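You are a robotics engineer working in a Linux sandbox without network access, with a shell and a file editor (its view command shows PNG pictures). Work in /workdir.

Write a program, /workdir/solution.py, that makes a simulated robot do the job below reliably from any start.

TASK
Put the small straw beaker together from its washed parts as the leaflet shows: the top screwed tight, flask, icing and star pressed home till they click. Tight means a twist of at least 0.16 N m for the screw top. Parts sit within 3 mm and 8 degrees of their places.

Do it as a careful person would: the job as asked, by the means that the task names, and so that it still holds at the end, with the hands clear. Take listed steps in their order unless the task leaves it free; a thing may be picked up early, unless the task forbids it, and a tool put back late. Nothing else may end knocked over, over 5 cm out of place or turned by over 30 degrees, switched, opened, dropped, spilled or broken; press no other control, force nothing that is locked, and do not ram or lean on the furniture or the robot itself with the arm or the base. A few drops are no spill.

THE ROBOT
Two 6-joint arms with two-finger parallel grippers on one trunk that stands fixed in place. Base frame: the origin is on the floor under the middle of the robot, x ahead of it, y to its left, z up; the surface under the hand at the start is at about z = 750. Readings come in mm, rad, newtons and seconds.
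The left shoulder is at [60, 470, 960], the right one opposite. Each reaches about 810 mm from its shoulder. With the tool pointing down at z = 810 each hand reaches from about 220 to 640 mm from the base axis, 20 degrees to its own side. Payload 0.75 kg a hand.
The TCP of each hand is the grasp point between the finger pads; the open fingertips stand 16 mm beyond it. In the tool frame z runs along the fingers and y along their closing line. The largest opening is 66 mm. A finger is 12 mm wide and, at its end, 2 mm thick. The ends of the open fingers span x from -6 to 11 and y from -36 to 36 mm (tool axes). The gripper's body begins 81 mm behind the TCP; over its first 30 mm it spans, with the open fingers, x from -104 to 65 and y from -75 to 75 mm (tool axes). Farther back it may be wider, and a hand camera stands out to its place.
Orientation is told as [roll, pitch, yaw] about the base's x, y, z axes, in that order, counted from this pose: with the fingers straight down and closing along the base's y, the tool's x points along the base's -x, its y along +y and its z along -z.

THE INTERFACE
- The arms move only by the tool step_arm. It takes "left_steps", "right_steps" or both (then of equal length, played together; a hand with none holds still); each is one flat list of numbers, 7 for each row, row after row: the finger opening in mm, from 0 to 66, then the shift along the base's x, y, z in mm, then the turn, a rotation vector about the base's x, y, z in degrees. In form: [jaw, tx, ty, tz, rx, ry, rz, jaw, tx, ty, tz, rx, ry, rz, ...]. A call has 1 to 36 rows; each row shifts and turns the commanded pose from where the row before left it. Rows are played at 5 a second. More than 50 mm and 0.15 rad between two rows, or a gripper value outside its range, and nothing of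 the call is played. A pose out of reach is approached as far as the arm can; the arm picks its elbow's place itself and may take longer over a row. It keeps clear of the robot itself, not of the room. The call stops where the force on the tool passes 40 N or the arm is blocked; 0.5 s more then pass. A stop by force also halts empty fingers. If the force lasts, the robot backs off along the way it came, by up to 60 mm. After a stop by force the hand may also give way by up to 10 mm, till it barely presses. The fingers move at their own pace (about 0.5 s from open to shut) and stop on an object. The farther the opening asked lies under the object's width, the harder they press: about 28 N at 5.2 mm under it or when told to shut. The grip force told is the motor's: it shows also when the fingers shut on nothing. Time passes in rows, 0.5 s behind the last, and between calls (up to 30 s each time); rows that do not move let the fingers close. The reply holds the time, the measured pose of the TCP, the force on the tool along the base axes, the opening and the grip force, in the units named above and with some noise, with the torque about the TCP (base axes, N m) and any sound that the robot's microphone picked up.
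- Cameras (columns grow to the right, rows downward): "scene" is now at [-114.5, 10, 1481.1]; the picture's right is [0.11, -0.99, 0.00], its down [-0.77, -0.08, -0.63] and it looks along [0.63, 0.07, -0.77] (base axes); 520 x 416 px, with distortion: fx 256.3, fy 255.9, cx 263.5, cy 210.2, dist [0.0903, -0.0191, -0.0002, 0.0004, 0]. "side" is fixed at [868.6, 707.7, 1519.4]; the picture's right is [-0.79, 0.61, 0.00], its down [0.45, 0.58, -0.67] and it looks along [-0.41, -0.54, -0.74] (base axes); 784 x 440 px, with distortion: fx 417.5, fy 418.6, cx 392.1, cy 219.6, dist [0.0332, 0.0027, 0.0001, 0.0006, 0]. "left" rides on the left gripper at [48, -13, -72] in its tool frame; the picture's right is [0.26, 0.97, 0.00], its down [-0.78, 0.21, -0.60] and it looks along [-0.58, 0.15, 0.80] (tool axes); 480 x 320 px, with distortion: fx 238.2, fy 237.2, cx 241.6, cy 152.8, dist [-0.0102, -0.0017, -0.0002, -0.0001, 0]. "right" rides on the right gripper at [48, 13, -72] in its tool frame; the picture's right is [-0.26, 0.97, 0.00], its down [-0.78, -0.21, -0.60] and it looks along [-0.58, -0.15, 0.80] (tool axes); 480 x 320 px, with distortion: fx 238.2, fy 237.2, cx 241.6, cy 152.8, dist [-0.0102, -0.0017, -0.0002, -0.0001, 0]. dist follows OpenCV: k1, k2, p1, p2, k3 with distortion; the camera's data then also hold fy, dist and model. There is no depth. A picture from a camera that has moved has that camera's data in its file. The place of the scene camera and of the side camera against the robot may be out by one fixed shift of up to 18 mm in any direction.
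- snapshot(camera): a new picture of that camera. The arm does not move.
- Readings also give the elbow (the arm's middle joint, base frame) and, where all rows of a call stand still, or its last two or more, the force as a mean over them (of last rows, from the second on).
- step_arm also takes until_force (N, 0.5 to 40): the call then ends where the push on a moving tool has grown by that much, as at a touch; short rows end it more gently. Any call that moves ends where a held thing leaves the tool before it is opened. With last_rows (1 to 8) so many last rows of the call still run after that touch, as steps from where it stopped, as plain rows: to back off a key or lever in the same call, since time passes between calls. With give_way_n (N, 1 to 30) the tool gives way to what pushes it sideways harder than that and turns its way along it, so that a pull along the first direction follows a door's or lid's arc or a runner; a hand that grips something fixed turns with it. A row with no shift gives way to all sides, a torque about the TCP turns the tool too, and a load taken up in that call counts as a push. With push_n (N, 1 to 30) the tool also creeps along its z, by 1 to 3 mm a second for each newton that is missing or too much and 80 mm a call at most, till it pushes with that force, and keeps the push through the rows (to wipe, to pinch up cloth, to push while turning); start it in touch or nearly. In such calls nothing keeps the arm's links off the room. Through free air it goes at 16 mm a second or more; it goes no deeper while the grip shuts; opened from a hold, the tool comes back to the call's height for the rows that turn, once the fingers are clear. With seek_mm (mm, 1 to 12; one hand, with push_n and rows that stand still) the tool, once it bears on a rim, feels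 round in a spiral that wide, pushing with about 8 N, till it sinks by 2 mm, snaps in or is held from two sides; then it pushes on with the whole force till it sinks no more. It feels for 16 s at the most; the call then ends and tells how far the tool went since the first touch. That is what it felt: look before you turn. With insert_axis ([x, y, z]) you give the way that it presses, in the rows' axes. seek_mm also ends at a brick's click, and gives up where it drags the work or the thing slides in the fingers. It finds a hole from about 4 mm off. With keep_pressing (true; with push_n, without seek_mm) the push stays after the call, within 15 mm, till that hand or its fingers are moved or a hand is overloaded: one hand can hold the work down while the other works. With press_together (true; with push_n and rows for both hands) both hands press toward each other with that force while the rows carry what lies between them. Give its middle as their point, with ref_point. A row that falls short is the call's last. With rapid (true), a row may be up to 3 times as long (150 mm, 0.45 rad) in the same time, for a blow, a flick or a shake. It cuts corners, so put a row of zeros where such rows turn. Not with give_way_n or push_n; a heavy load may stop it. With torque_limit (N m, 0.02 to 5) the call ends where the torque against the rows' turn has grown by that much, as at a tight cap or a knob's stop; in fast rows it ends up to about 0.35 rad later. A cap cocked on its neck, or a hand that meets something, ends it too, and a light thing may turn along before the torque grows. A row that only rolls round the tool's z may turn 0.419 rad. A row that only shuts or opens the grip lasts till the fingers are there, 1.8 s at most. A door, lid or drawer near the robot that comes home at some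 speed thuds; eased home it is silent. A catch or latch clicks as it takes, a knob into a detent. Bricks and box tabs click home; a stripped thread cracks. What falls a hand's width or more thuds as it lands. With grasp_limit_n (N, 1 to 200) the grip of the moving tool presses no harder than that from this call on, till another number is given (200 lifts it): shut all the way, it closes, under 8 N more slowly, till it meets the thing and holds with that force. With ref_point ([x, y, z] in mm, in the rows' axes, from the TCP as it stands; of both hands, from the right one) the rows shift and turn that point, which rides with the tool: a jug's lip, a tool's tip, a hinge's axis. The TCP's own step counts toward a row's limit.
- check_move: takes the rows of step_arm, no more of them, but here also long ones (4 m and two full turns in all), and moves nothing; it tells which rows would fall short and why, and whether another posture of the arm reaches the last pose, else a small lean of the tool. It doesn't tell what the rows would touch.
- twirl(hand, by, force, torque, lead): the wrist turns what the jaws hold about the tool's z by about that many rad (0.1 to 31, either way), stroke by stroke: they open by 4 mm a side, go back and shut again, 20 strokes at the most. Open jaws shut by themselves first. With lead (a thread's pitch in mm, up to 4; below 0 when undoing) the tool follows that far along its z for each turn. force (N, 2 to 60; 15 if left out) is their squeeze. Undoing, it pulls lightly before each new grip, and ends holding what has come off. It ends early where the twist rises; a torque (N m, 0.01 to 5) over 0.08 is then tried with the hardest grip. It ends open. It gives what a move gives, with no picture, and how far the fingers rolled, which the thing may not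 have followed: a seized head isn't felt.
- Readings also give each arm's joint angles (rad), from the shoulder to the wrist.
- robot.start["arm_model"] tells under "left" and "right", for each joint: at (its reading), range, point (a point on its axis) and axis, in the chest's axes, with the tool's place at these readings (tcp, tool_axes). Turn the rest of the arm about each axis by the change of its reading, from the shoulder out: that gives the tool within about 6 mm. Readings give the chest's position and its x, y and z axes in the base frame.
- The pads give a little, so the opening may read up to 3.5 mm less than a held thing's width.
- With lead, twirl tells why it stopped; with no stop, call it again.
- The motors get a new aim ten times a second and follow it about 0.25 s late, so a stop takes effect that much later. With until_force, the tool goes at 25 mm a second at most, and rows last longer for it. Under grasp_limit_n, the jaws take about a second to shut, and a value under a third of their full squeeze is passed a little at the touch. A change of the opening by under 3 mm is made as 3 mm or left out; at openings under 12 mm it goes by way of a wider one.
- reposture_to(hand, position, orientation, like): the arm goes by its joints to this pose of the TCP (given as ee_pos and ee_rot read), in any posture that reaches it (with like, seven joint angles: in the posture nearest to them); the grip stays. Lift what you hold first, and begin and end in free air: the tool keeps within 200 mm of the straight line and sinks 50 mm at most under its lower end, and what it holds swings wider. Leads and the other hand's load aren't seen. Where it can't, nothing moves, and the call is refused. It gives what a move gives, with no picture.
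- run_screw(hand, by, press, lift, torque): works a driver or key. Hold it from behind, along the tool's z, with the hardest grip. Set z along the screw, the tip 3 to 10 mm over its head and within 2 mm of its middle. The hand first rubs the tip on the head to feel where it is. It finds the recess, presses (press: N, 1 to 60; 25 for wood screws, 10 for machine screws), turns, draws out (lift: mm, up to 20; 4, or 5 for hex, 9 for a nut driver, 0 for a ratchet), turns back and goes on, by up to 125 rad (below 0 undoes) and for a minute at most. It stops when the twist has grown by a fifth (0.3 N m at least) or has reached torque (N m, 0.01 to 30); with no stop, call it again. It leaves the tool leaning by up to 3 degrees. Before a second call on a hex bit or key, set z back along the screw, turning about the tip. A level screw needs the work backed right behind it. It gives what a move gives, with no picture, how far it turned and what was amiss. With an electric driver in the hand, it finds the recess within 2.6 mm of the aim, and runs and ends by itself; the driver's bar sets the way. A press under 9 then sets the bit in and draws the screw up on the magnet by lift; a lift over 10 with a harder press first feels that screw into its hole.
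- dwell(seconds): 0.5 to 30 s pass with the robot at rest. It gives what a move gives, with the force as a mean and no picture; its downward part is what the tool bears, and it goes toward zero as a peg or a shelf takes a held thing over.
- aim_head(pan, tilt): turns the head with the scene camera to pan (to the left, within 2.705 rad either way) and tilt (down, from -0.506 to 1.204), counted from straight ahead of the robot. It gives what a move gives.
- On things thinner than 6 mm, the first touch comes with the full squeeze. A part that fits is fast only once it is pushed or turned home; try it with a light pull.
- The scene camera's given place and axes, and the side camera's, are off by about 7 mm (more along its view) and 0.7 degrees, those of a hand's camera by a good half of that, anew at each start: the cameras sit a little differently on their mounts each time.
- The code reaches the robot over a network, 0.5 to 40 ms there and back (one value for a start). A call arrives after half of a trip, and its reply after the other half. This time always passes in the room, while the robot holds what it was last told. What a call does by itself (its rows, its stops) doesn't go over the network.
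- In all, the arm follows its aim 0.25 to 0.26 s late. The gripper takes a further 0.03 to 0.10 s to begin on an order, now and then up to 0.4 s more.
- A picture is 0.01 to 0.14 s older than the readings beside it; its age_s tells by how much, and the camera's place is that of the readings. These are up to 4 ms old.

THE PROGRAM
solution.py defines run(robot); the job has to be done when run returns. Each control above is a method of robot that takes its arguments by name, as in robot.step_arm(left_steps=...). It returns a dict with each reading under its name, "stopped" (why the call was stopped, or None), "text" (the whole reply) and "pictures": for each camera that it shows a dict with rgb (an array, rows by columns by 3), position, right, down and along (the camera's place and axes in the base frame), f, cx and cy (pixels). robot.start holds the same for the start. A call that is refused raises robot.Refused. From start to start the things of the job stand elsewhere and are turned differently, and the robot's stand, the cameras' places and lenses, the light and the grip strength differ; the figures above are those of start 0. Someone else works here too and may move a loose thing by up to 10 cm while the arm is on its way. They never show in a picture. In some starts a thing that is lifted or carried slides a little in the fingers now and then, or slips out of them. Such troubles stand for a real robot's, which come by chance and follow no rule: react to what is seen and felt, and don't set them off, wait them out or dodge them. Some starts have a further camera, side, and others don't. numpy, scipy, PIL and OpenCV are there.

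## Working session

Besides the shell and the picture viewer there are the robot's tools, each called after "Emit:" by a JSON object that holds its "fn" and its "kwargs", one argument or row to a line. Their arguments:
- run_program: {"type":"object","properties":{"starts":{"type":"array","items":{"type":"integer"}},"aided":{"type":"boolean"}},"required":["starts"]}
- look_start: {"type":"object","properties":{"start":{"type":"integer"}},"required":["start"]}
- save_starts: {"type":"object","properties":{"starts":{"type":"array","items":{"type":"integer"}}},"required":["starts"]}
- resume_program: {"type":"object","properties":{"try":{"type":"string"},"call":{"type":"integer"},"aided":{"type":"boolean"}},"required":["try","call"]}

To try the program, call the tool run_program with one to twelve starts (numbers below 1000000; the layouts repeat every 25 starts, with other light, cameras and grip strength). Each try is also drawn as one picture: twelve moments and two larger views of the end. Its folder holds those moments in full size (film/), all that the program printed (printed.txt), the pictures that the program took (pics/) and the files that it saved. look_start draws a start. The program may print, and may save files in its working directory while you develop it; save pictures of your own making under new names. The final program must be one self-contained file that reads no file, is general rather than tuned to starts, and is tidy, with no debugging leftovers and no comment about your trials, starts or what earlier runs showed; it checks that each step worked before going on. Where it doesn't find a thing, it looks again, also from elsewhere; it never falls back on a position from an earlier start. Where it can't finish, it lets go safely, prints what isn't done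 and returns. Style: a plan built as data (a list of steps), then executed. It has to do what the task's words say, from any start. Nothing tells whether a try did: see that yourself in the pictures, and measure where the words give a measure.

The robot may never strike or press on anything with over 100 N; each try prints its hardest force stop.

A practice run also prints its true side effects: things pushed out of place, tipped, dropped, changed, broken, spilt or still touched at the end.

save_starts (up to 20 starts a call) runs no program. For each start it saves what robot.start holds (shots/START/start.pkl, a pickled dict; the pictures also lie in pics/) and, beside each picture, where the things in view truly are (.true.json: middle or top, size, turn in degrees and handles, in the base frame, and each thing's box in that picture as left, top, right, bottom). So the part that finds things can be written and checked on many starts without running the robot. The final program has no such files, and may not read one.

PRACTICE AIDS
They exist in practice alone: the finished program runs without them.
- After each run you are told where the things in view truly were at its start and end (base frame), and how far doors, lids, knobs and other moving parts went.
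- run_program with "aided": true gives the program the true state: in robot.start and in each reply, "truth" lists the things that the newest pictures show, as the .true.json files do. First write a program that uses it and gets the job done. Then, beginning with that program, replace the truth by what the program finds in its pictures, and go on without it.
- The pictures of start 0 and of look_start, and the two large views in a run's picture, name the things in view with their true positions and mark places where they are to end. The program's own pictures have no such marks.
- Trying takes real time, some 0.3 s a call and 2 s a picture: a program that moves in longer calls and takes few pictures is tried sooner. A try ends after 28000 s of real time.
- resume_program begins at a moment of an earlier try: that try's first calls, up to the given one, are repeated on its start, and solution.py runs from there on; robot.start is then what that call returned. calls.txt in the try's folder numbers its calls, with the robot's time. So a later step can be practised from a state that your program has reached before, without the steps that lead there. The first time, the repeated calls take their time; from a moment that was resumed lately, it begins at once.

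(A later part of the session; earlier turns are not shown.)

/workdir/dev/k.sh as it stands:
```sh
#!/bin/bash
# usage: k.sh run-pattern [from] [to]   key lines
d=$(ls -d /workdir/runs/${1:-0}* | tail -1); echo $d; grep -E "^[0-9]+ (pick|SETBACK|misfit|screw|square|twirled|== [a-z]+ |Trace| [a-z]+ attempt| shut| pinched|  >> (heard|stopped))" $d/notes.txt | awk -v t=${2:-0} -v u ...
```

```bash
cd /workdir; cat src/a_geom.py src/b_parts.py
```

```text
"""Puts the small straw beaker together from its washed parts, as the leaflet shows.

Both hand cameras survey the table. Fitting models of the parts to these pictures finds the parts
and calibrates the arms. Each part is then picked, measured in the hand, lined up over the beaker
by sight, set down by feel and checked. Lengths are in mm, angles in rad.
"""
import itertools
from dataclasses import dataclass, replace

import cv2
import numpy as np
from scipy.spatial import cKDTree
from scipy.spatial.transform import Rotation

# ---------------------------------------------------------------- geometry and kinematics

TABLE = 750.0
X, Y, Z = np.eye(3)
DEG = np.pi / 180
HANDS = ("left", "right")
OTHER = {"left": "right", "right": "left"}
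SIDE = {"left": 1, "right": -1}
SHOULDER = {hand: np.array([60.0, 470.0 * SIDE[hand], 960.0]) for hand in HANDS}
UPPER_ARM, FOREARM, HAND_LENGTH = np.array([59.55, 0.0, 300.0]), 300.0, 199.8
JOINT_LOW = np.array([-3.054, -1.815, 0.035, -3.054, -1.832, -3.054])
JOINT_HIGH = np.array([3.054, 1.221, 3.106, 3.054, 2.199, 3.054])
TOOL_DOWN = np.diag([-1.0, 1.0, -1.0])
OPEN = 66.0


def unit(v):
    return np.asarray(v, float) / np.linalg.norm(v)


def turn(rotvec):
    return cv2.Rodrigues(np.asarray(rotvec, float))[0]


def rotvec_of(rotation):
    return Rotation.from_matrix(rotation).as_rotvec()


def wrap(angle, period=2 * np.pi):
    return (angle + period / 2) % period - period / 2


def heading(v):
    return np.arctan2(v[1], v[0])


def angle_between(a, b):
    return np.arccos(np.clip(np.dot(unit(a), unit(b)), -1, 1))


def swing(a, b):
    """The smallest rotation that takes direction a to direction b."""
    axis = np.cross(a, b)
    return turn(axis / (np.linalg.norm(axis) + 1e-12) * angle_between(a, b))


def frame(position=(0, 0, 0), rotation=np.eye(3)):
    pose = np.eye(4)
    pose[:3, :3], pose[:3, 3] = rotation, position
    return pose


def inverse(pose):
    return np.linalg.inv(pose)


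def shifted(pose, shift):
    return frame(pose[:3, 3] + shift, pose[:3, :3])


def apply(pose, points):
    return np.asarray(points, float) @ pose[:3, :3].T + pose[:3, 3]


def blend(a, b, share):
    rotation = turn(share * rotvec_of(b[:3, :3] @ a[:3, :3].T)) @ a[:3, :3]
    return frame(a[:3, 3] + share * (b[:3, 3] - a[:3, 3]), rotation)


def tool_rotation(yaw, lean=0.0):
    """Fingers down and closing level, their tips leaning toward the heading yaw."""
    return turn(yaw * Z) @ turn(-lean * Y) @ TOOL_DOWN


def forward(hand, q):
    """The tool's pose, the elbow and the wrist at the joint angles q."""
    spin = -SIDE[hand] * Z
    rotation = turn(q[0] * spin) @ turn(q[1] * Y)
    elbow = SHOULDER[hand] + rotation @ UPPER_ARM
    rotation = rotation @ turn(q[2] * Y)
    wrist = elbow + FOREARM * rotation[:, 2]
    rotation = rotation @ turn(q[3] * spin) @ turn(q[4] * Y) @ turn(q[5] * spin)
    return frame(wrist + HAND_LENGTH * rotation[:, 2], rotation), elbow, wrist


def joints_for(hand, pose):
    """Joint angles for a tool pose with the elbow up; None where the wrist is out of reach."""
    wrist = pose[:3, 3] - HAND_LENGTH * pose[:3, 2] - SHOULDER[hand]
    length, crook = np.linalg.norm(UPPER_ARM), np.arctan2(UPPER_ARM[0], UPPER_ARM[2])
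    cosine = (wrist @ wrist - length ** 2 - FOREARM ** 2) / (2 * length * FOREARM)
    if abs(cosine) >= 1:
        return None
    bend, waist = np.arccos(cosine), heading(wrist)
    shoulder = (np.arctan2(np.hypot(*wrist[:2]), wrist[2]) - crook
                - np.arctan2(FOREARM * np.sin(bend), length + FOREARM * cosine))
    rest = (turn(waist * Z) @ turn((shoulder + bend + crook) * Y)).T @ pose[:3, :3]
    sign = -SIDE[hand]
    return np.array([sign * waist, shoulder, bend + crook, sign * heading(rest[:, 2]),
                     np.arccos(np.clip(rest[2, 2], -1, 1)), sign * np.arctan2(rest[2, 1], -rest[2, 0])])


# ---------------------------------------------------------------- meshes


def skin(rings, closed=False):
    """Triangles over a row of vertex rings; the ends are capped unless the row closes on itself."""
    rings = np.asarray(rings, float)
    count, size = rings.shape[:2]
    vertices, faces = rings.reshape(-1, 3), []
    for i, j in itertools.product(range(count - 1 + closed), range(size)):
        a, b = i * size + j, i * size + (j + 1) % size
        c, d = (i + 1) % count * size + (j + 1) % size, (i + 1) % count * size + j
        faces += [(a, b, c), (a, c, d)]
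    if not closed:
        last, centre = (count - 1) * size, len(vertices)
        vertices = np.vstack([vertices, rings[0].mean(0), rings[-1].mean(0)])
        for j in range(size):
            faces += [(centre, (j + 1) % size, j), (centre + 1, last + j, last + (j + 1) % size)]
    faces = np.array(faces)
    return vertices, faces if np.linalg.det(vertices[faces]).sum() > 0 else faces[:, ::-1]


def lathe(profile, hollow=True, at=(0, 0), sides=40):
    """A turned body from (radius, height) points; a hollow one's profile is its wall's section."""
    angles = np.arange(sides) * 2 * np.pi / sides
    return skin([np.c_[at[0] + r * np.cos(angles), at[1] + r * np.sin(angles), np.full(sides, z)]
                 for r, z in profile], hollow)


def ring(inner, outer, low, high, at=(0, 0)):
    return lathe([(inner, low), (outer, low), (outer, high), (inner, high)], at=at)


def box(low, high):
    corners = [(low[0], low[1]), (high[0], low[1]), (high[0], high[1]), (low[0], high[1])]
    return skin([[(x, y, z) for x, y in corners] for z in (low[2], high[2])])


def tube(path, radius):
    """A round bar along (x, z) points."""
    path = np.array([(x, 0.0, z) for x, z in path])
    angles = np.arange(12)[:, None] * np.pi / 6
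    return skin([point + radius * (np.cos(angles) * Y + np.sin(angles) * np.cross(unit(along), Y))
                 for point, along in zip(path, np.gradient(path, axis=0))])


class Mesh:
    """Closed pieces of triangles, with each edge's two faces."""

    def __init__(self, *pieces):
        starts = np.cumsum([0] + [len(vertices) for vertices, _ in pieces])
        self.vertices = np.vstack([vertices for vertices, _ in pieces])
        self.faces = np.vstack([faces + start for (_, faces), start in zip(pieces, starts)])
        corners = self.vertices[self.faces]
        normals = np.cross(corners[:, 1] - corners[:, 0], corners[:, 2] - corners[:, 0])
        self.areas = np.linalg.norm(normals, axis=1) / 2
        self.normals = normals / (2 * self.areas[:, None] + 1e-12)
        self.middles = corners.mean(1)
        pairs = np.sort(np.stack([self.faces, np.roll(self.faces, -1, 1)], 2).reshape(-1, 2), 1)
        order = np.lexsort(pairs.T)
        self.edges, self.sides = pairs[order[::2]], order.reshape(-1, 2) // 3
        self.sharp = (self.normals[self.sides[:, 0]] * self.normals[self.sides[:, 1]]).sum(1) < 0.6
        self.centre = (self.vertices.min(0) + self.vertices.max(0)) / 2
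        self.radius = np.linalg.norm(self.vertices - self.centre, axis=1).max()

    def facing(self, eye):
        return ((eye - self.middles) * self.normals).sum(1) > 0

    def cloud(self, spacing):
        """Points all over the surface, about that far apart."""
        random = np.random.default_rng(0)
        count = int(8 * self.areas.sum() / spacing ** 2)
        faces = random.choice(len(self.faces), count, p=self.areas / self.areas.sum())
        points = (random.dirichlet([1, 1, 1], count)[:, :, None] * self.vertices[self.faces[faces]]).sum(1)
        points = np.vstack([self.vertices, points])
        return points[np.unique(np.round(points / spacing), axis=0, return_index=True)[1]]


# ---------------------------------------------------------------- the things of the job


@dataclass
class Grip:
    """Where the fingers meet a part: at a height, aside along its x and across along its y, with their tips depth beyond.

    They close across its axis, from any of the spins round it and leans from it (in degrees), unless canted about its y.
    closing moves the point along the closing line, to take a wall; corner moves it across the fingertip.
    """
    height: float
    width: float
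    depth: float
    squeeze: float
    spins: tuple = tuple(range(0, 360, 10))
    aside: float = 0.0
    across: float = 0.0
    closing: float = 0.0
    leans: tuple = tuple(range(-170, 181, 10))
    corner: float = 0.0
    cant: float = 0.0
    cost: float = 0.0

    @property
    def pad(self):
        return np.array([FINGER_MIDDLE + self.corner, 0, FINGER_TIP - self.depth])


@dataclass
class Part:
    """A thing's shape about its own axis, z, and how it looks, lies and may be held.

    grips are good for fitting it, shifting ones only for moving it about on the table, ends for swinging it
    round its axis, and the crown for pressing it down.
    """
    name: str
    mesh: Mesh
    colour: complex = None
    stands_out: callable = None
    rests: tuple = (0,)
    grips: tuple = ()
    shifting: tuple = ()
    ends: tuple = ()
    crown: Grip = None
    symmetry: float = 0.0
    clear: bool = False
    soft: bool = False
    rim: tuple = None
    trusted: callable = lambda points: np.ones(len(points), bool)

    def __post_init__(self):
        self.cloud = self.mesh.cloud(max(2.0, self.mesh.radius / 30))
        self.sparse = self.mesh.cloud(max(5.0, self.mesh.radius / 9))


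def chroma(rgb):
    """Hue and saturation as one complex number."""
    red, green, blue = np.moveaxis(np.asarray(rgb, np.float32), -1, 0)
    light = (red + green + blue) / 3 + 15
    return (red - (green + blue) / 2) / light + 0.866j * (green - blue) / light


def brightness(rgb):
    return np.log(rgb.sum(-1) + 30)


def darkness(rgb):
    return -brightness(rgb)


def blueness(rgb):
    return 2.5 * (np.log(rgb[..., 2] + 15) - np.log(rgb[..., 0] + 15))


def finger_mesh(side):
    sections = [(17.8, -1.6, 8.4, 0, 1.5), (-32, -19.1, 18.2, 4.6, 23.3), (-44, -29, 29, 5, 28), (-58, -29, 29, 5, 28)]
    return Mesh(skin([[(back, side * inner, z), (front, side * inner, z), (front, side * outer, z),
                       (back, side * outer, z)] for z, back, front, inner, outer in sections]))


def collar_mesh():
    handle = np.array([(30, 1), (49.5, -0.3), (56.2, -6.5), (61.8, -26), (61.4, -32.2), (54.8, -46.8), (50.5, -56)])
    return Mesh(ring(21.5, 28, 0, 4.8), tube(handle, 4.2), tube(handle * [-1, 1], 4.2))


def icing_mesh():
    angles = np.arange(40) * np.pi / 20
    profile = [(4, 0, 0), (24.4, 0, 0.6), (26.2, 1.9, 0.6), (26.2, 9, 0.6), (21.7, 14.8, 0.4), (10, 17, 0), (4, 17.5, 0)]
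    return Mesh(skin([np.c_[(r + wave * np.cos(8 * angles))[:, None] * np.c_[np.cos(angles), np.sin(angles)],
                            np.full(40, z)] for r, z, wave in profile], closed=True))


def star_mesh():
    angles, radii = np.arange(10) * np.pi / 5, np.tile([20, 12.1], 5)
    faces = [np.c_[radii * np.sin(angles), np.full(10, y), 37.5 + radii * np.cos(angles)] for y in (-5.3, 5.3)]
    return Mesh(skin(faces), ring(4.2, 7.5, 0, 26.6))


def board_mesh():
    return Mesh(box((-130, -75, 0), (130, 75, 8)), ring(4.5, 8, 7, 55, (95, 45)),
                box((-101, -64, 7), (-89, -16, 22)), lathe([(15, 21), (15, 26.5)], False, (-95, -40)),
                box((-41, -46, 7), (36, -34, 22)), lathe([(8, 21), (8, 26.5)], False, (-25, -40)),
                lathe([(23, 7), (23, 76), (20, 76), (20, 82)], False, (-35, 35)),
                lathe([(3, 7), (3, 28)], False, (95, -40), 12))


def leaflet_mesh():
    return Mesh(skin([[(x, 0, 0), (x, 147, 265), (x, 149, 264), (x, 2, 0)] for x in (-210, 210)]))


def crown(height, opening, spins=Grip.spins):
    """Fingertips that far apart, just over a face at that height that they can press on."""
    return Grip(height + 3, opening, 0, 0, spins, leans=(0, 10, 20, 30))


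FINE = tuple(range(-175, 181, 5))
ALONG, ACROSS, NEARLY_ACROSS = (90, 270), (0, 180), (0, 15, 30, 150, 165, 180, 195, 210, 330, 345)
PARTS = {part.name: part for part in [
    Part("boot", Mesh(lathe([(28, 0), (32, 0), (36, 35.3), (28, 35.3)])), stands_out=brightness,
         grips=[Grip(28, 8, 6, 10, closing=31.5)], soft=True, rim=(32, 35.3)),
    Part("flask", Mesh(lathe([(25.8, 0), (25.8, 107.5), (20.3, 108.6), (20.3, 133), (17.5, 133), (17.5, 113)], False)),
         stands_out=blueness, rests=(90, 0), grips=[Grip(75, 52, 12, 40), Grip(92, 52, 12, 40, cost=1)],
         shifting=[Grip(height, 52, 12, 40, cost=1) for height in (20, 50)], crown=crown(133, 36.5), clear=True),
    Part("band", Mesh(ring(27, 30, 0, 31.6)), chroma((170, 150, 25)), rests=(0, 90),
         grips=[Grip(29, 3, 3, 20, closing=28.5)], crown=crown(31.6, 55)),
    Part("collar", collar_mesh(), chroma((215, 115, 160)), rests=(0, 68, 180), symmetry=np.pi,
         grips=[Grip(2.4, 56, 5, 15, NEARLY_ACROSS), Grip(2.4, 56, 5, 20, (45, 60, 120, 135, 225, 240, 300, 315), cost=1)],
         shifting=[Grip(height, 8.4, depth, 25, spins, side * aside, cost=5 - depth / 2) for side in (-1, 1) for depth in (6, 3)
                   for height, aside, spins in ((-29, 61.6, range(0, 360, 20)), (0.2, 42, ACROSS))],
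         ends=[Grip(height, 8.4, 10, 6, spins, side * aside, cost=cost) for side in (-1, 1)
               for height, aside, spins, cost in ((-6.5, 56.2, ACROSS, 0), (-29, 61.6, ACROSS, 0), (-29, 61.6, NEARLY_ACROSS, 2))],
         crown=crown(4.8, 47, NEARLY_ACROSS)),
    Part("sieve", Mesh(lathe([(14.6, 0), (16.1, 2.8), (16.1, 95.8), (20.4, 95.8), (20.4, 97.6), (16.3, 97.6),
                              (16.3, 101), (14.4, 101), (14.4, 80)], False)),
         chroma((190, 45, 40)), rests=(0, 87, 180), grips=[Grip(96.7, 41, 3, 12)], crown=crown(97.6, 35)),
    Part("seal", Mesh(ring(16.9, 20.4, 0, 4.8)), chroma((45, 100, 185)),
         grips=[Grip(8.2, 3.5, 0, 200, spins, closing=19.3, leans=(30,), corner=4.1, cost=cost)
                for spins, cost in (((-8, 0, 8, 172, 180, 188), 0), (Grip.spins, 6))]),
    Part("top", Mesh(lathe([(22, 0), (27.1, 0), (27.1, 27.4), (8.8, 27.4), (8.8, 39), (4, 39), (4, 24), (22, 24)])),
         chroma((135, 75, 42)), rests=(0, 90, 155), grips=[Grip(17, 54, 8, 20)]),
    Part("straw", Mesh(lathe([(3.5, 0), (3.5, 106.5), (7.3, 106.5), (7.3, 109.7), (3.5, 109.7), (3.5, 139)],
                             False, sides=20)),
         chroma((180, 100, 22)), rests=(88,), grips=[Grip(126, 7, 5, 8), Grip(126, 7, 2, 8, cost=1), Grip(126, 7, 0, 8, cost=3)], crown=crown(109.7, 10),
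         soft=True),
    Part("loop", Mesh(ring(10, 15, 0, 4.2), ring(11, 15, 0, 4.2, (48, 0)), box((12, -5, 0.01), (35.5, 5, 4.19))),
         chroma((135, 90, 190)), symmetry=2 * np.pi, crown=crown(4.2, 23, ACROSS), soft=True,
         grips=[Grip(2.1, 30, 4, 10, ACROSS, aside=48), Grip(2.6, 30, 1.4, 10, ACROSS, aside=48, cost=2)],
         ends=[Grip(2.1, 30, 8, 5, NEARLY_ACROSS, aside=48)]),
    Part("icing", icing_mesh(), chroma((110, 190, 175)), rests=(0, 180), symmetry=np.pi / 4,
         grips=[Grip(5.5, 52, 3.5, 40)], crown=crown(17.2, 16)),
    Part("star", star_mesh(), chroma((215, 115, 160)), rests=(93,), symmetry=np.pi,
         grips=[Grip(42, 40, depth, 40, ALONG, cost=(3 - depth) / 2) for depth in (3, 1.5, 0)], crown=crown(55.6, 19, ALONG),
         shifting=[Grip(height, width, depth, 20, ALONG, leans=FINE, cant=cant, cost=2.5 - depth / 2 + dearer)
                   for height, width, cants, dearer in ((38, 40, range(-40, 41, 10), 0), (38, 40, (-57, -50, 50, 57), 1),
                                                        (11, 15, [0], 0), (29, 58, range(70, 111, 10), 1))
                   for cant in cants for depth in (2.5, 0)]),
    Part("board", board_mesh(), stands_out=brightness, symmetry=2 * np.pi, shifting=[Grip(62, 46, 12, 40, aside=-35, across=35)]),
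    Part("leaflet", leaflet_mesh(), stands_out=brightness, symmetry=2 * np.pi),
]}
BOARD_HALF, BOARD_THICKNESS = np.array([130, 75]), 8
ON_BOARD = {"seal": frame((-95, -40, 22)), "loop": frame((-25, -40, 22)), "straw": frame((95, 45, 8))}

FINGER_TIP, FINGER_MIDDLE = 17.8, 3.4
HAND_BOXES = np.array([[(-37, -75, -125), (37, 75, -81)], [(30, -35, -115), (65, 35, -78)],
                       [(-105, -35, -190), (0, 35, -86)], [(-35, -40, -235), (35, 40, -111)]], float)
HAND_PIECES = {side: Part("finger", finger_mesh(side), stands_out=darkness, trusted=lambda points: points[:, 2] > -20)
               for side in (-1, 1)}
HAND_PIECES[0] = Part("gripper", Mesh(*(box(*corners) for corners in HAND_BOXES)))
```

```bash
cd /workdir; dev/k.sh 047_start210 | cut -c1-600; ls runs/047_start210 | head -80
```

```text
/workdir/runs/047_start210

0 == boot call 0 real 3
41 == surveyed call 26 real 151 | 41 pick boot left cost 1.2 lean 0 open 32 | shut 6.2 | misfit boot [1.7 0. 0.6 0. ] support 0.85
108 == flask call 63 real 216 | 108 pick flask right cost 5.9 direct False lean 120 open 66.0 | shut 50.4 | 189 pick flask right cost 2.8 lean -30 open 66.0 | 211 pick flask right cost 2.8 lean -30 open 66.0 | shut 50.2 | flask attempt 0: 26.5 of 30.3 left; [-0.7 -0.1 0. ] | hop attempt 0: 24.0 | hop attempt 1: 2.7 | >> heard: snap | misfit flask [1. 1.6 0.8 0. ] support 0.70
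299 == band call 204 real 554 | 299 pick band left cost 0.8 lean 0 open 27 | shut 2.4 | band attempt 0: 3.5 of 7.7 left; [ 0.2 -0.3 0. ] | misfit band [1.4 1.2 1.2 0. ] support 0.73
362 == collar call 257 real 627 | 362 pick collar right cost 9.0 direct False lean -50 open 32.4 | shut 8.6 | 449 pick collar right cost 1.3 lean 10 open 66.0 | 454 pick collar right cost 6.1 lean 30 open 66.0 | shut 54.6 | collar attempt 0: 18.5 of 23.5 left; [ 0.6 -0.2 0. ] | hop attempt 0: 2.2 | misfit collar [2.5 1.6 0.4 0. ] support 0.92 | misfit collar [1.3 1. 0.2 0. ] closer look 0.76
540 == sieve call 380 real 862 | 540 pick sieve left cost 0.9 lean 10 open 65 | shut 40.0 | sieve attempt 0: 78.6 of 82.2 left; [-0.4 -0.3 0. ] | hop attempt 0: 0.0 | misfit sieve [-0.5 1.5 0.7 0. ] support 0.80
619 == seal call 459 real 948 | 619 pick seal right cost 2.2 lean 30 open 17.5 | pinch attempt 0.0 0.3 out -0.8 w 6.8 | pinched 1.8 | seal attempt 0: -2.2 of 1.4 left; [-0.1 0.7 0. ] | misfit seal [1.7 0.5 5.6 0. ] support 0.94 | misfit seal [1.9 1.2 6.1 0. ] closer look 0.95 | square 40.6 | square 40.8 | misfit seal [0.3 0.4 1.4 0. ] support 0.95
772 == top call 608 real 1141 | 772 pick top left cost 1.1 lean 0 open 66.0 | shut 54.0 | top attempt 0: 12.6 of 17.2 left; [-0. -0.3 0. ] | hop attempt 0: 0.9 | misfit top [7.1 1.6 0.8 0. ] support 0.84 | 833 screw left holder cost 5.6 z [-0.21 0.92 -0.33] open 66.0 | shut 50.2 | twirled None | twirled None | >> stopped: the twist at the wrist rose to the torque asked for | twirled the twist at the wrist rose to the torque asked for | misfit top [2.5 0.2 0.9 0. ] support 0.66 | misfit top [-0.2 0.4 0.6 0. ] closer look 0.71
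984 == straw call 727 real 1755 | 984 pick straw right cost 1.0 lean 20 open 31 | shut 5.8 | straw attempt 0: 102.8 of 106.5 left; [-0.4 0.2 0. ] | hop attempt 0: 1.7 | misfit straw [0.5 0.7 0.5 0. ] support 0.81
1070 == loop call 813 real 1884 | 1070 pick loop right cost 1.1 lean 10 open 54 | shut 29.4 | loop attempt 0: 7.6 of 11.6 left; [ 0.3 -0.3 0. ] | hop attempt 0: 0.0 | misfit loop [2.6 1.4 7. 0.5] support 0.51 | misfit loop [1.5 6. 4.7 6.8] closer look 0.36
1146 SETBACK loop: the loop is not seen on the beaker | misfit loop [6. 4.1 7.4 6.9] closer look 0.34
1278 SETBACK loop: the loop is nowhere to be seen | misfit loop [3.2 3.7 7.1 3.9] closer look 0.37
1397 SETBACK loop: the loop is nowhere to be seen | misfit loop [2.1 4.8 4.7 5.8] closer look 0.37
1521 SETBACK loop: the loop is nowhere to be seen | misfit loop [2.1 4.5 5.4 5.1] closer look 0.36
1651 SETBACK loop: the loop is nowhere to be seen | misfit loop [1.9 5.6 5.1 6.6] closer look 0.36
1774 SETBACK loop: the loop is nowhere to be seen | misfit loop [0.9 6.1 4. 7.1] closer look 0.39
1901 SETBACK loop: the loop is nowhere to be seen
1901 == end call 1223 real 2617
calls.txt
film
film.png
joints.pkl
m015_0_boot.jpg
m016_0_boot.jpg
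m017_0_boot.jpg
m018_0_boot.jpg
m019_0_flask.jpg
m020_0_flask.jpg
m021_0_flask.jpg
m022_0_flask.jpg
m025_0_flask.jpg
m026_0_flask.jpg
m029_0_flask.jpg
m029_1_flask.jpg
m029_2_flask.jpg
m030_0_flask.jpg
m030_1_flask.jpg
m030_2_flask.jpg
m031_hop.jpg
m033_0_flask.jpg
m033_1_flask.jpg
m034_0_band.jpg
m035_0_band.jpg
m038_0_band.jpg
m038_1_band.jpg
m038_2_band.jpg
m040_0_band.jpg
m040_1_band.jpg
m041_0_collar.jpg
m042_0_collar.jpg
m043_0_collar.jpg
m044_0_collar.jpg
m045_0_collar.jpg
m046_0_collar.jpg
m049_0_collar.jpg
m049_1_collar.jpg
m049_2_collar.jpg
m051_0_collar.jpg
m051_1_collar.jpg
m053_0_boot.jpg
m053_0_collar.jpg
m053_1_boot.jpg
m053_1_collar.jpg
m054_0_sieve.jpg
m055_0_sieve.jpg
m058_0_sieve.jpg
m058_1_sieve.jpg
m058_2_sieve.jpg
m060_0_sieve.jpg
m060_1_sieve.jpg
m061_0_seal.jpg
m062_pushed.jpg
m063_0_seal.jpg
m064_pinch.jpg
m065_0_seal.jpg
m068_0_seal.jpg
m068_1_seal.jpg
m068_2_seal.jpg
m070_0_seal.jpg
m070_1_seal.jpg
m072_0_boot.jpg
m072_0_seal.jpg
m072_1_boot.jpg
m072_1_seal.jpg
m074_0_seal.jpg
m074_1_seal.jpg
m075_sq.jpg
m077_0_seal.jpg
m077_1_seal.jpg
m078_sq.jpg
m080_0_seal.jpg
m080_1_seal.jpg
m081_0_top.jpg
m082_0_top.jpg
m085_0_top.jpg
m085_1_top.jpg
m085_2_top.jpg
m087_0_top.jpg
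```

```bash
cd /workdir; ls runs/047_start210 | grep -E "loop|m1[1-3]" | head -60; cat dev/crop.py; cat dev/hooks.py
```

```text
m103_0_loop.jpg
m104_0_loop.jpg
m107_0_loop.jpg
m107_1_loop.jpg
m107_2_loop.jpg
m109_0_loop.jpg
m109_1_loop.jpg
m111_0_boot.jpg
m111_0_loop.jpg
m111_1_boot.jpg
m111_1_loop.jpg
m113_0_boot.jpg
m113_0_loop.jpg
m113_1_boot.jpg
m113_1_loop.jpg
m141_0_loop.jpg
m141_1_loop.jpg
m169_0_loop.jpg
m169_1_loop.jpg
m197_0_loop.jpg
m197_1_loop.jpg
m225_0_loop.jpg
m225_1_loop.jpg
m253_0_loop.jpg
m253_1_loop.jpg
state_loop.pkl
import cv2,glob,sys,numpy as np
d=sorted(glob.glob('/workdir/runs/'+sys.argv[1]+'*'))[-1]; a,b=int(sys.argv[2]),int(sys.argv[3]); cols=int(sys.argv[4]) if len(sys.argv)>4 else 5
fs=sorted(glob.glob(d+'/'+(sys.argv[5] if len(sys.argv)>5 else 'm*')+'.jpg'))[a:b]
ims=[]
for f in fs:
    im=cv2.resize(cv2.imread(f)[60:400,250:710],None,fx=.75,fy=.75,interpolation=cv2.INTER_AREA); cv2.putText(im,f.split('/')[-1],(5,20),0,.6,(0,255,255),1); ims.append(im)
while len(ims)%cols: ims.append(ims[0]*0)
cv2.imwrite('/workdir/view/a.png',np.vstack([np.hstack(ims[i:i+cols]) for i in range(0,len(ims),cols)]))


# ---------------------------------------------------------------- development hooks
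import pickle, time, os, traceback
NAMES=dict(boot='boot',band='band',collar='collar',sieve='sieve',seal='seal',straw='straw',loop='loop',flask='flask',top='screw top',icing='icing',star='star',board='board',leaflet='leaflet')
DBG=dict(t=0,views=[],truth={},n=0,notes=None,calls=0,cpu=time.process_time(),t0=time.time())
def note(text):
    if DBG['notes'] is None: DBG['notes']=open('notes.txt','w')
    DBG['notes'].write(f"{DBG['t']:.0f} {text}\n"); DBG['notes'].flush()
def take_truth(reply):
    for t in reply.get('truth') or []:
        for n in NAMES:
            if NAMES[n] in t['name']: DBG['truth'][n]=t
def log_reply(reply,rig=None,args={}):
    for h,a in rig.arms.items():
        if h+'_steps' in args:
            with open('joints.pkl','ab') as f: pickle.dump((h,reply['t'],a.aim,a.posture.pose,a.joints,a.force,reply[h+'_wrist_torque'],len(args[h+'_steps'])//7),f)
    DBG['t']=reply['t']; DBG['calls']+=1; take_truth(reply)
    for line in reply['text'].split('\n'):
        if not line.startswith(('t:','left_','right_','left joints al','right joints al','chest','head ','stops so')) and line.strip(): note('  >> '+line[:300])
def log_view(rig,hand,reply):
    take_truth(reply); DBG['calls']+=reply is not rig.robot.start
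    P=dict(reply['pictures'][hand]); P['rgb']=cv2.imencode('.png',P['rgb'])[1]
    with open('views.pkl','ab') as f: pickle.dump((hand,P,{k:v for k,v in rig.reading.items() if k not in('pictures','truth')},dict(DBG['truth'])),f)
    DBG['n']+=1
def home_of(n,t):
    c=np.array(t['centre']); yaw=t['yaw']*DEG; R=turn(yaw*Z)
    if n=='leaflet': return frame([*(c-96.5*R[:,1])[:2],750],R)
    if n=='board': return frame([c[0],c[1],750],R)
    if n=='flask' and t['tilt']>45: R=R@turn(np.pi/2*Y)
    else: R=R@turn(t['tilt']*DEG*X)
    return frame(c-R@PARTS[n].mesh.centre,R)
def overlay(view,matches,s=2):
    im=cv2.resize((255*np.clip(view.rgb/255,0,1)**.75).astype(np.uint8)[:,:,::-1],None,fx=s,fy=s,interpolation=cv2.INTER_CUBIC)
    for m in matches:
        if m.view is not view or not len(m.points): continue
        px=view.project(apply(view.sees(m.body),m.points)); r=m.misses()
        for p,w,e,o in zip(px,m.weights,r,m.outer):
            c=((0,255,0) if o else (255,255,0)) if abs(e)<1 and w>.25 else (0,0,255)
            cv2.circle(im,tuple(((p+.5)*s*8-4).astype(int)),7,c,-1,cv2.LINE_AA,3)
    return im
def describe(job,b):
    P=job.rig.arms[b.hand].pose@b.pose if b.hand else b.pose; t=DBG['truth'].get(b.part.name)
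    return f"{b.part.name} at {P[:3,3].round(1)} tilt {angle_between(P[:3,2],Z)/DEG:.1f} d {b.x[:3].round(1)} {(b.x[3:6]/DEG).round(1)} sq {b.x[6]:.2f}"+(f" true-est {(t['centre']-apply(P,b.part.mesh.centre)).round(1)} tilt {t['tilt']}" if t else '')
def sketch(job,views,matches,bodies):
    for k,v in enumerate(views): cv2.imwrite(f"m{DBG['n']:03d}_{k}_{bodies[0].part.name}.jpg",overlay(v,matches))
    for b in [b for b in bodies if b.part.name not in list(job.built)[1:-1]]: note(f"  m{DBG['n']:03d} {support(matches,b):.2f} {describe(job,b)}")
    if len(bodies)>2: note('  parts '+' '.join(f"{b.part.name} {support(matches,b):.2f} {b.x[:3].round(1)}" for b in bodies if b.part.name in list(job.built)[1:]))
def dbg_offset(step):
    if step.part=='seal' and DBG.get('seal_off'):
        DBG['seal_off']=False; a=np.random.uniform(0,6.3); note(f'OFFSET seal {a:.1f}'); return turn(a*Z)@X*2.5+2.5*Z
    return np.zeros(3)
def dbg_yaw(step):
    return DBG.get('yaws',{}).get(step.part,0)*DEG if isinstance(step,Step) else 0
def peek(job,hand,tag):
    v=job.rig.view(hand); cv2.imwrite(f"m{DBG['n']:03d}_{tag}.jpg",overlay(v,[]))
    note('  truth '+'; '.join(f"{n} {t['centre']} {t['tilt']}° {t['foot_top_z']}" for n,t in DBG['truth'].items() if n in list(job.built)[-1:]+[a.held.part.name for a in job.arms if a.held]))
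def save_state(job,name):
    S=dict(calls=DBG['calls'],clicks=job.rig.clicks,tight=job.tight,last_seen=job.last_seen,built=dict(job.built),things={n:b.pose for n,b in job.things.items()},arms=[(a.calibration.x.copy(),a.calibration.told_mount,a.aim,a.jaw) for a in job.arms],truth=dict(DBG['truth']),held=[a.held and (a.held.part.name,a.held.pose,a.held.x[6],[*a.held.part.grips,*a.held.part.shifting].index(a.hold.grip)) for a in job.arms],reading={k:v for k,v in job.rig.reading.items() if k not in('pictures','truth')})
    pickle.dump(S,open(f'state_{name}.pkl','wb')); note(f"== {name} call {DBG['calls']} cpu {time.process_time()-DBG['cpu']:.0f} real {time.time()-DBG['t0']:.0f}")
def load_job(robot,path):
    S=pickle.load(open(path,'rb')); job=Job.__new__(Job); rig=job.rig=Rig.__new__(Rig); rig.robot,rig.reading,rig.clicks=robot,robot.start,S.get('clicks',0); job.rounds=itertools.count(); job.board_drawn=False; job.tight,job.presses,job.setback,job.last_seen=S.get('tight',False),0,None,S.get('last_seen',{})
    if 'left_ee_pos' not in rig.reading: rig.reading=robot.dwell(seconds=.5)
    rig.arms={h:Arm(rig,h) for h in HANDS}; job.arms=list(rig.arms.values())
    for a,(x,m,aim,jaw) in zip(job.arms,S['arms']): a.calibration.x[:]=x; a.calibration.told_mount=m; a.aim=aim; a.jaw=jaw; a.slack=np.zeros(6)
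    DBG['calls']=S.get('calls',0); job.built={}
    for st in PLAN[:len(S['built'])]: job.built[st.part]=job.built.get(st.onto,0)+st.seat
    pass; job.things={n:Body(PARTS[n],P) for n,P in S['things'].items()}; DBG['truth']=S['truth']
    for a,h in zip(job.arms,S.get('held',())):
        if h: a.held=Body(PARTS[h[0]],h[1],HELD,a.hand,h[2]); a.hold=Hold([*PARTS[h[0]].grips,*PARTS[h[0]].shifting][h[3]],h[1])
    return job
```

```bash
cd /workdir; cat src/c_vision.py
```

```text
# ---------------------------------------------------------------- fitting models to pictures

RESTING = (15, 15, 0.4, 0.3 * DEG, 0.3 * DEG, 15 * DEG)
LOOSE = (8, 8, 0.8, 1.5 * DEG, 1.5 * DEG, 10 * DEG)
HELD = (2, 2, 2, 4 * DEG, 4 * DEG, 4 * DEG)


class Unknown:
    """Numbers to be estimated, with the spread that is expected of them around zero."""

    def __init__(self, spread):
        self.spread = np.array(spread, float)
        self.x = np.zeros(len(spread))


@dataclass
class Posture:
    """An arm as its motors tell it."""
    pose: np.ndarray
    joints: np.ndarray
    width: float


class Calibration(Unknown):
    """How an arm and its camera differ from their readings: base pose, joint zeros, camera mount."""

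    def __init__(self, hand):
        super().__init__([6, 6, 3, DEG, DEG, 1.5 * DEG, DEG, DEG, 2 * DEG, 2 * DEG, 2 * DEG,
                          3, 3, 3, 0.6 * DEG, 0.6 * DEG, 0.6 * DEG])
        self.hand = hand
        self.told_mount = None

    def base(self):
        rotation, shoulder = turn(self.x[3:6]), SHOULDER[self.hand]
        return frame(shoulder + self.x[:3] - rotation @ shoulder, rotation)

    def zeros(self):
        return np.append(0, self.x[6:11])

    def correction(self, joints):
        true = self.base() @ forward(self.hand, joints + self.zeros())[0]
        return true @ inverse(forward(self.hand, joints)[0])

    def tool(self, posture):
        return self.correction(posture.joints) @ posture.pose

    def mount(self):
        return self.told_mount @ frame(self.x[11:14], turn(self.x[14:17]))


class Body(Unknown):
    """A thing in the room, in a hand or on a base; x shifts it, turns it about its middle and squashes it in the grip."""

    def __init__(self, part, home, spread=RESTING, hand=None, squash=0.0, base=None):
        super().__init__([*spread, 0.1 if hand and part.soft else 1e-4])
        self.x[6] = squash
        self.part, self.home, self.hand, self.base = part, home, hand, base
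        self.pivot = apply(home, part.mesh.centre)

    @property
    def pose(self):
        rotation = turn(self.x[3:6])
        pose = frame(self.pivot + self.x[:3] - rotation @ self.pivot, rotation) @ self.home
        return self.base.pose @ pose if self.base else pose

    @property
    def centre(self):
        return apply(self.pose, self.part.mesh.centre)

    def anew(self, spread):
        return Body(self.part, self.pose, spread, self.hand, self.x[6])

    def pose_in(self, view):
        return view.tool(self.hand) @ np.diag([1, 1 - self.x[6], 1, 1]) @ self.pose if self.hand else self.pose


class HandPiece:
    """A finger (side 1 or -1), placed by the opening read with each picture, or the gripper's body (side 0)."""

    def __init__(self, hand, side):
        self.part, self.hand, self.side = HAND_PIECES[side], hand, side
        self.base = None

    def pose_in(self, view):
        return view.tool(self.hand) @ frame(self.side * view.postures[self.hand].width / 2 * Y)


class View(Unknown):
    """A hand camera's picture; x is the small error of the pose that it was taken from."""

    def __init__(self, hand, picture, postures, calibrations):
        super().__init__([0.3, 0.3, 0.3, 0.06 * DEG, 0.06 * DEG, 0.06 * DEG])
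        self.hand, self.postures, self.calibrations = hand, postures, calibrations
        axes = np.column_stack([picture["right"], picture["down"], picture["along"]])
        self.told = frame(picture["position"], Rotation.from_matrix(axes).as_matrix())
        self.focal = np.array([picture["f"], picture.get("fy", picture["f"])])
        self.middle = np.array([picture["cx"], picture["cy"]])
        self.radial = picture.get("dist", (0, 0))[:2]
        self.height, self.width = picture["rgb"].shape[:2]
        self.fingers = [HandPiece(hand, side) for side in (-1, 1)]
        self.hands = self.fingers + [HandPiece(OTHER[hand], side) for side in (-1, 0, 1)]
        self.rgb = balanced(picture["rgb"])

    def tool(self, hand):
        calibration, posture = self.calibrations[hand], self.postures[hand]
        if hand != self.hand:
            return calibration.tool(posture)
        told = self.told @ frame(self.x[:3], turn(self.x[3:])) @ inverse(calibration.told_mount)
        return calibration.correction(posture.joints) @ told

    def camera(self):
        return self.tool(self.hand) @ self.calibrations[self.hand].mount()

    def sees(self, body):
        """The body's pose in the camera's frame."""
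        return inverse(self.camera()) @ body.pose_in(self)

    def project(self, points):
        flat = points[..., :2] / np.maximum(points[..., 2:], 1.0)
        square = np.minimum((flat ** 2).sum(-1, keepdims=True), 2.0)
        return flat * (1 + square * (self.radial[0] + square * self.radial[1])) * self.focal + self.middle

    def inside(self, pixels, margin=0):
        return np.all((pixels >= margin) & (pixels <= [self.width - 1 - margin, self.height - 1 - margin]), -1)

    def shows(self, body):
        """Whether some of the body is within the picture, and near enough to be of use."""
        points = apply(self.sees(body), body.part.sparse)
        return (self.inside(self.project(points), 4) & (points[:, 2] > 20) & (points[:, 2] < 700)).any()

    def triangles(self, body):
        """The body's faces that are turned to the camera, in the camera's frame."""
        pose, mesh = self.sees(body), body.part.mesh
        corners = apply(pose, mesh.vertices)[mesh.faces[mesh.facing(inverse(pose)[:3, 3])]]
        return corners[corners[:, :, 2].min(1) > 3]

    def mask(self, *bodies):
        mask = np.zeros((self.height, self.width), np.uint8)
        for body in bodies:
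            for corners in np.clip(self.project(self.triangles(body)) * 8, -1e5, 1e5).round().astype(np.int32):
                cv2.fillConvexPoly(mask, corners, 1, shift=3)
        return mask


def balanced(rgb):
    """The picture with its commonest colour, the table's, made neutral."""
    rgb = rgb.astype(np.float32)
    pixels = rgb[::4, ::4].reshape(-1, 3)
    light = pixels.mean(1)
    pixels = pixels[(light >= np.percentile(light, 45)) & (light < 245)]
    if len(pixels) == 0:
        return rgb
    level = np.median(pixels.mean(1))
    cast = np.median(pixels / (pixels.mean(1, keepdims=True) + 1e-3), axis=0)
    return (rgb / np.maximum(cast, 0.3) * (120 / max(level, 20))).astype(np.float32)


def likeness(rgb, part):
    """From 0 to 1: how much these colours are the part's."""
    ratio = chroma(rgb) / part.colour
    strength = np.clip((np.abs(ratio) - 0.25) / 0.35, 0, 1)
    return strength * np.exp(-(np.angle(ratio) / 0.35) ** 4)


def covered(points, triangles, slack):
    """Which points, in the camera's frame, lie behind one of the triangles."""
    if len(points) == 0:
        return np.zeros(0, bool)
    rays = points / points[:, 2:]
    flat = triangles[:, :, :2] / triangles[:, :, 2:]
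    near = np.all((flat.max(1) >= rays[:, :2].min(0)) & (flat.min(1) <= rays[:, :2].max(0)), 1)
    triangles = triangles[near & (np.abs(np.linalg.det(triangles)) > 1e-3)]
    shares = np.linalg.inv(triangles).astype(np.float32)
    a, b, c = (rays.astype(np.float32) @ shares[:, :, k].T for k in range(3))
    return ((a >= 0) & (b >= 0) & (c >= 0) & ((a + b + c) * (points[:, 2:] - slack) > 1)).any(1)


def outline(view, body, others):
    """Visible points of the body's edges, their normals in the picture, and which bound its shape."""
    pose, mesh = view.sees(body), body.part.mesh
    front = mesh.facing(inverse(pose)[:3, 3])[mesh.sides]
    ends = apply(pose, mesh.vertices)[mesh.edges]
    rim = front[:, 0] != front[:, 1]
    chosen = np.flatnonzero((rim | (mesh.sharp & front.all(1))) & (ends[:, :, 2].min(1) > 3))
    lengths = np.linalg.norm(np.diff(view.project(ends[chosen]), axis=1)[:, 0], axis=1)
    total = np.cumsum(np.minimum(lengths, 600))
    marks = np.arange(1.5, total[-1] if len(total) else 0, 3.0)
    slot = np.searchsorted(total, marks)
    share = ((total[slot] - marks) / np.minimum(lengths[slot], 600))[:, None]
    edge = chosen[slot]
    points = ends[edge, 0] * share + ends[edge, 1] * (1 - share)
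    planes = np.cross(ends[edge, 0], ends[edge, 1])
    planes *= -np.sign((planes * apply(pose, mesh.middles[mesh.sides[edge, 0]])).sum(1))[:, None]
    normals = planes[:, :2] / (np.linalg.norm(planes[:, :2], axis=1, keepdims=True) + 1e-9)
    keep = view.inside(view.project(points), 4) & body.part.trusted(apply(inverse(pose), points))
    points, normals, edge, share = points[keep], normals[keep], edge[keep], share[keep]
    step = np.c_[normals / view.focal, np.zeros(len(points))] * points[:, 2:]
    own = view.triangles(body)
    keep = ~covered(points + 0.05 * step, own, 0.6)
    others = [view.triangles(other) for other in others if other.part is not body.part]
    for side in (-2.5, 2.5) if others else ():
        keep &= ~covered(points + side * step, np.vstack(others), -1.5)
    outer = rim[edge] & ~covered(points + 1.5 * step, own, -1e4)
    return apply(inverse(pose), points[keep]), normals[keep], outer[keep]


@dataclass
class Match:
    """Points of a body's edges and the lines in a picture that they were found on."""
    view: View
    body: Body
    points: np.ndarray
    normals: np.ndarray
    found: np.ndarray
    weights: np.ndarray
    outer: np.ndarray

    def misses(self):
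        pixels = self.view.project(apply(self.view.sees(self.body), self.points))
        return ((pixels - self.found) * self.normals).sum(1)

    def agreed(self):
        """Which of the points that bound the body's shape were found where they belong."""
        return ((np.abs(self.misses()) < 1.0) & (self.weights > 0.25))[self.outer]


def match(view, body, others, reach):
    """Looks for each edge point along its normal, up to reach pixels off."""
    part = body.part
    points, normals, outer = outline(view, body, [*others, *view.hands])
    if reach > 3 and not part.clear:
        points, normals, outer = points[outer], normals[outer], outer[outer]
    pixels = view.project(apply(view.sees(body), points))
    if len(points) == 0:
        return Match(view, body, points, normals, pixels, np.zeros(0), outer)
    offsets = np.arange(-reach - 3, reach + 3.1, 0.5)
    lines = pixels[:, None] + offsets[:, None] * normals[:, None]
    along = (normals[:, ::-1] * [-1, 1])[:, None]
    colours = sum(cv2.remap(view.rgb, (lines + k * along).astype(np.float32), None, cv2.INTER_CUBIC,
                            borderMode=cv2.BORDER_REPLICATE) for k in (-1, 0, 1)) / 3
    within, beyond = colours[:, 3:-9], colours[:, 9:-3]
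    slope = colours[:, 7:-5] - colours[:, 5:-7]
    change = beyond - within
    change -= 0.6 * change.mean(-1, keepdims=True)
    contrast = np.linalg.norm(change, axis=-1)
    steepness = np.maximum((slope * change).sum(-1) / (contrast + 1e-6), 0)
    if part.colour is None:
        fitting = np.where(part.stands_out(np.maximum(within, 0)) > part.stands_out(np.maximum(beyond, 0)), 1.0, 0.1)
    else:
        fitting = likeness(colours[:, 2:-10], part) * (1 - 0.6 * likeness(colours[:, 10:-2], part))
    fitting = np.where(outer[:, None], fitting, 0.4)
    offsets = offsets[6:-6]
    peak = np.zeros(steepness.shape, bool)
    peak[:, 1:-1] = (steepness[:, 1:-1] >= steepness[:, :-2]) & (steepness[:, 1:-1] > steepness[:, 2:])
    quality = peak * fitting * steepness / (steepness + 6)
    best = np.clip(np.argmax(quality * np.exp(-0.5 * (offsets / reach) ** 2), 1), 1, len(offsets) - 2)
    rows = np.arange(len(points))
    before, top, after = (steepness[rows, best + k] for k in (-1, 0, 1))
    offset = offsets[best] + 0.25 * np.clip((after - before) / (2 * top - before - after + 1e-6), -1, 1)
    weights = np.where(top > 2.5, quality[rows, best], 0)
    return Match(view, body, points, normals, pixels + offset[:, None] * normals, weights, outer)


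def adjust(matches, unknowns, tolerance=0.7, rounds=3):
    """Robust least squares of the unknowns on the matched edges; gives their covariance."""
    sizes = np.cumsum([0] + [len(unknown.x) for unknown in unknowns])
    columns = {id(unknown): np.arange(a, b) for unknown, a, b in zip(unknowns, sizes, sizes[1:])}
    prior = np.concatenate([unknown.spread for unknown in unknowns]) ** -2.0
    matches = [m for m in matches if len(m.points)]
    links = [sensitivity(m, [u for u in unknowns if bears_on(u, m)]) for m in matches]
    for _ in range(rounds):
        normal = np.diag(prior)
        gradient = prior * np.concatenate([unknown.x for unknown in unknowns])
        for m, (used, link) in zip(matches, links):
            if not used:
                continue
            seen = apply(m.view.sees(m.body), m.points)
            pull = m.normals * m.view.focal / seen[:, 2:]
            pull = np.c_[pull, -(pull * seen[:, :2]).sum(1) / seen[:, 2]]
            jacobian = (pull[:, :, None] * np.c_[seen, np.ones(len(seen))][:, None]).reshape(-1, 12) @ link
            misses = ((m.view.project(seen) - m.found) * m.normals).sum(1)
            weights = m.weights / (1 + (misses / tolerance) ** 2) ** 2 / max(tolerance, 0.8) ** 2
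            index = np.concatenate([columns[id(unknown)] for unknown in used])
            normal[np.ix_(index, index)] += jacobian.T @ (jacobian * weights[:, None])
            gradient[index] += jacobian.T @ (misses * weights)
        step = np.linalg.solve(normal, -gradient)
        for unknown in unknowns:
            unknown.x += step[columns[id(unknown)]]
    return np.linalg.inv(normal)


def bears_on(unknown, m):
    if isinstance(unknown, Calibration):
        return unknown.hand in (m.view.hand, m.body.hand)
    return unknown is m.view or unknown is m.body or unknown is m.body.base


def sensitivity(m, unknowns, step=1e-5):
    """How the body moves in the camera's frame with each of the unknown numbers."""
    back, changes = inverse(m.view.sees(m.body)), []
    for unknown in unknowns:
        for k in range(len(unknown.x)):
            unknown.x[k] += step
            changes.append((m.view.sees(m.body) @ back - np.eye(4))[:3].ravel() / step)
            unknown.x[k] -= step
    return unknowns, np.array(changes).T


def refine(views, bodies, others, reaches=(12, 6, 3, 2), moving_views=True):
    """Fits the bodies to the pictures, from coarse to fine; gives the last matches."""
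    for reach in reaches:
        matches = [match(view, body, others, reach) for view in views for body in bodies]
        adjust(matches, [*bodies, *views] if moving_views else bodies, max(reach / 3, 0.5))
    return matches


def support(matches, *bodies, doubt=4):
    """The share of the bodies' visible outline that the pictures bear out."""
    agreed = np.concatenate([[], *(m.agreed() for m in matches if m.body in bodies)])
    return agreed.sum() / (len(agreed) + doubt)


def calibrate_mount(view):
    """Places the camera on its hand by the fingers' edges, trying from several sides."""
    calibration, tried = view.calibrations[view.hand], []
    for start in itertools.product((-4, 0, 4), repeat=3):
        calibration.x[11:] = [*start, 0, 0, 0]
        for reach in (12, 8, 4):
            matches = [match(view, finger, [], reach) for finger in view.fingers]
            adjust(matches, [calibration], reach / 3, 2)
        tried.append((np.concatenate([m.agreed() for m in matches]).mean(), list(calibration.x)))
        if tried[-1][0] > 0.95:
            break
    calibration.x[:] = max(tried)[1]
```

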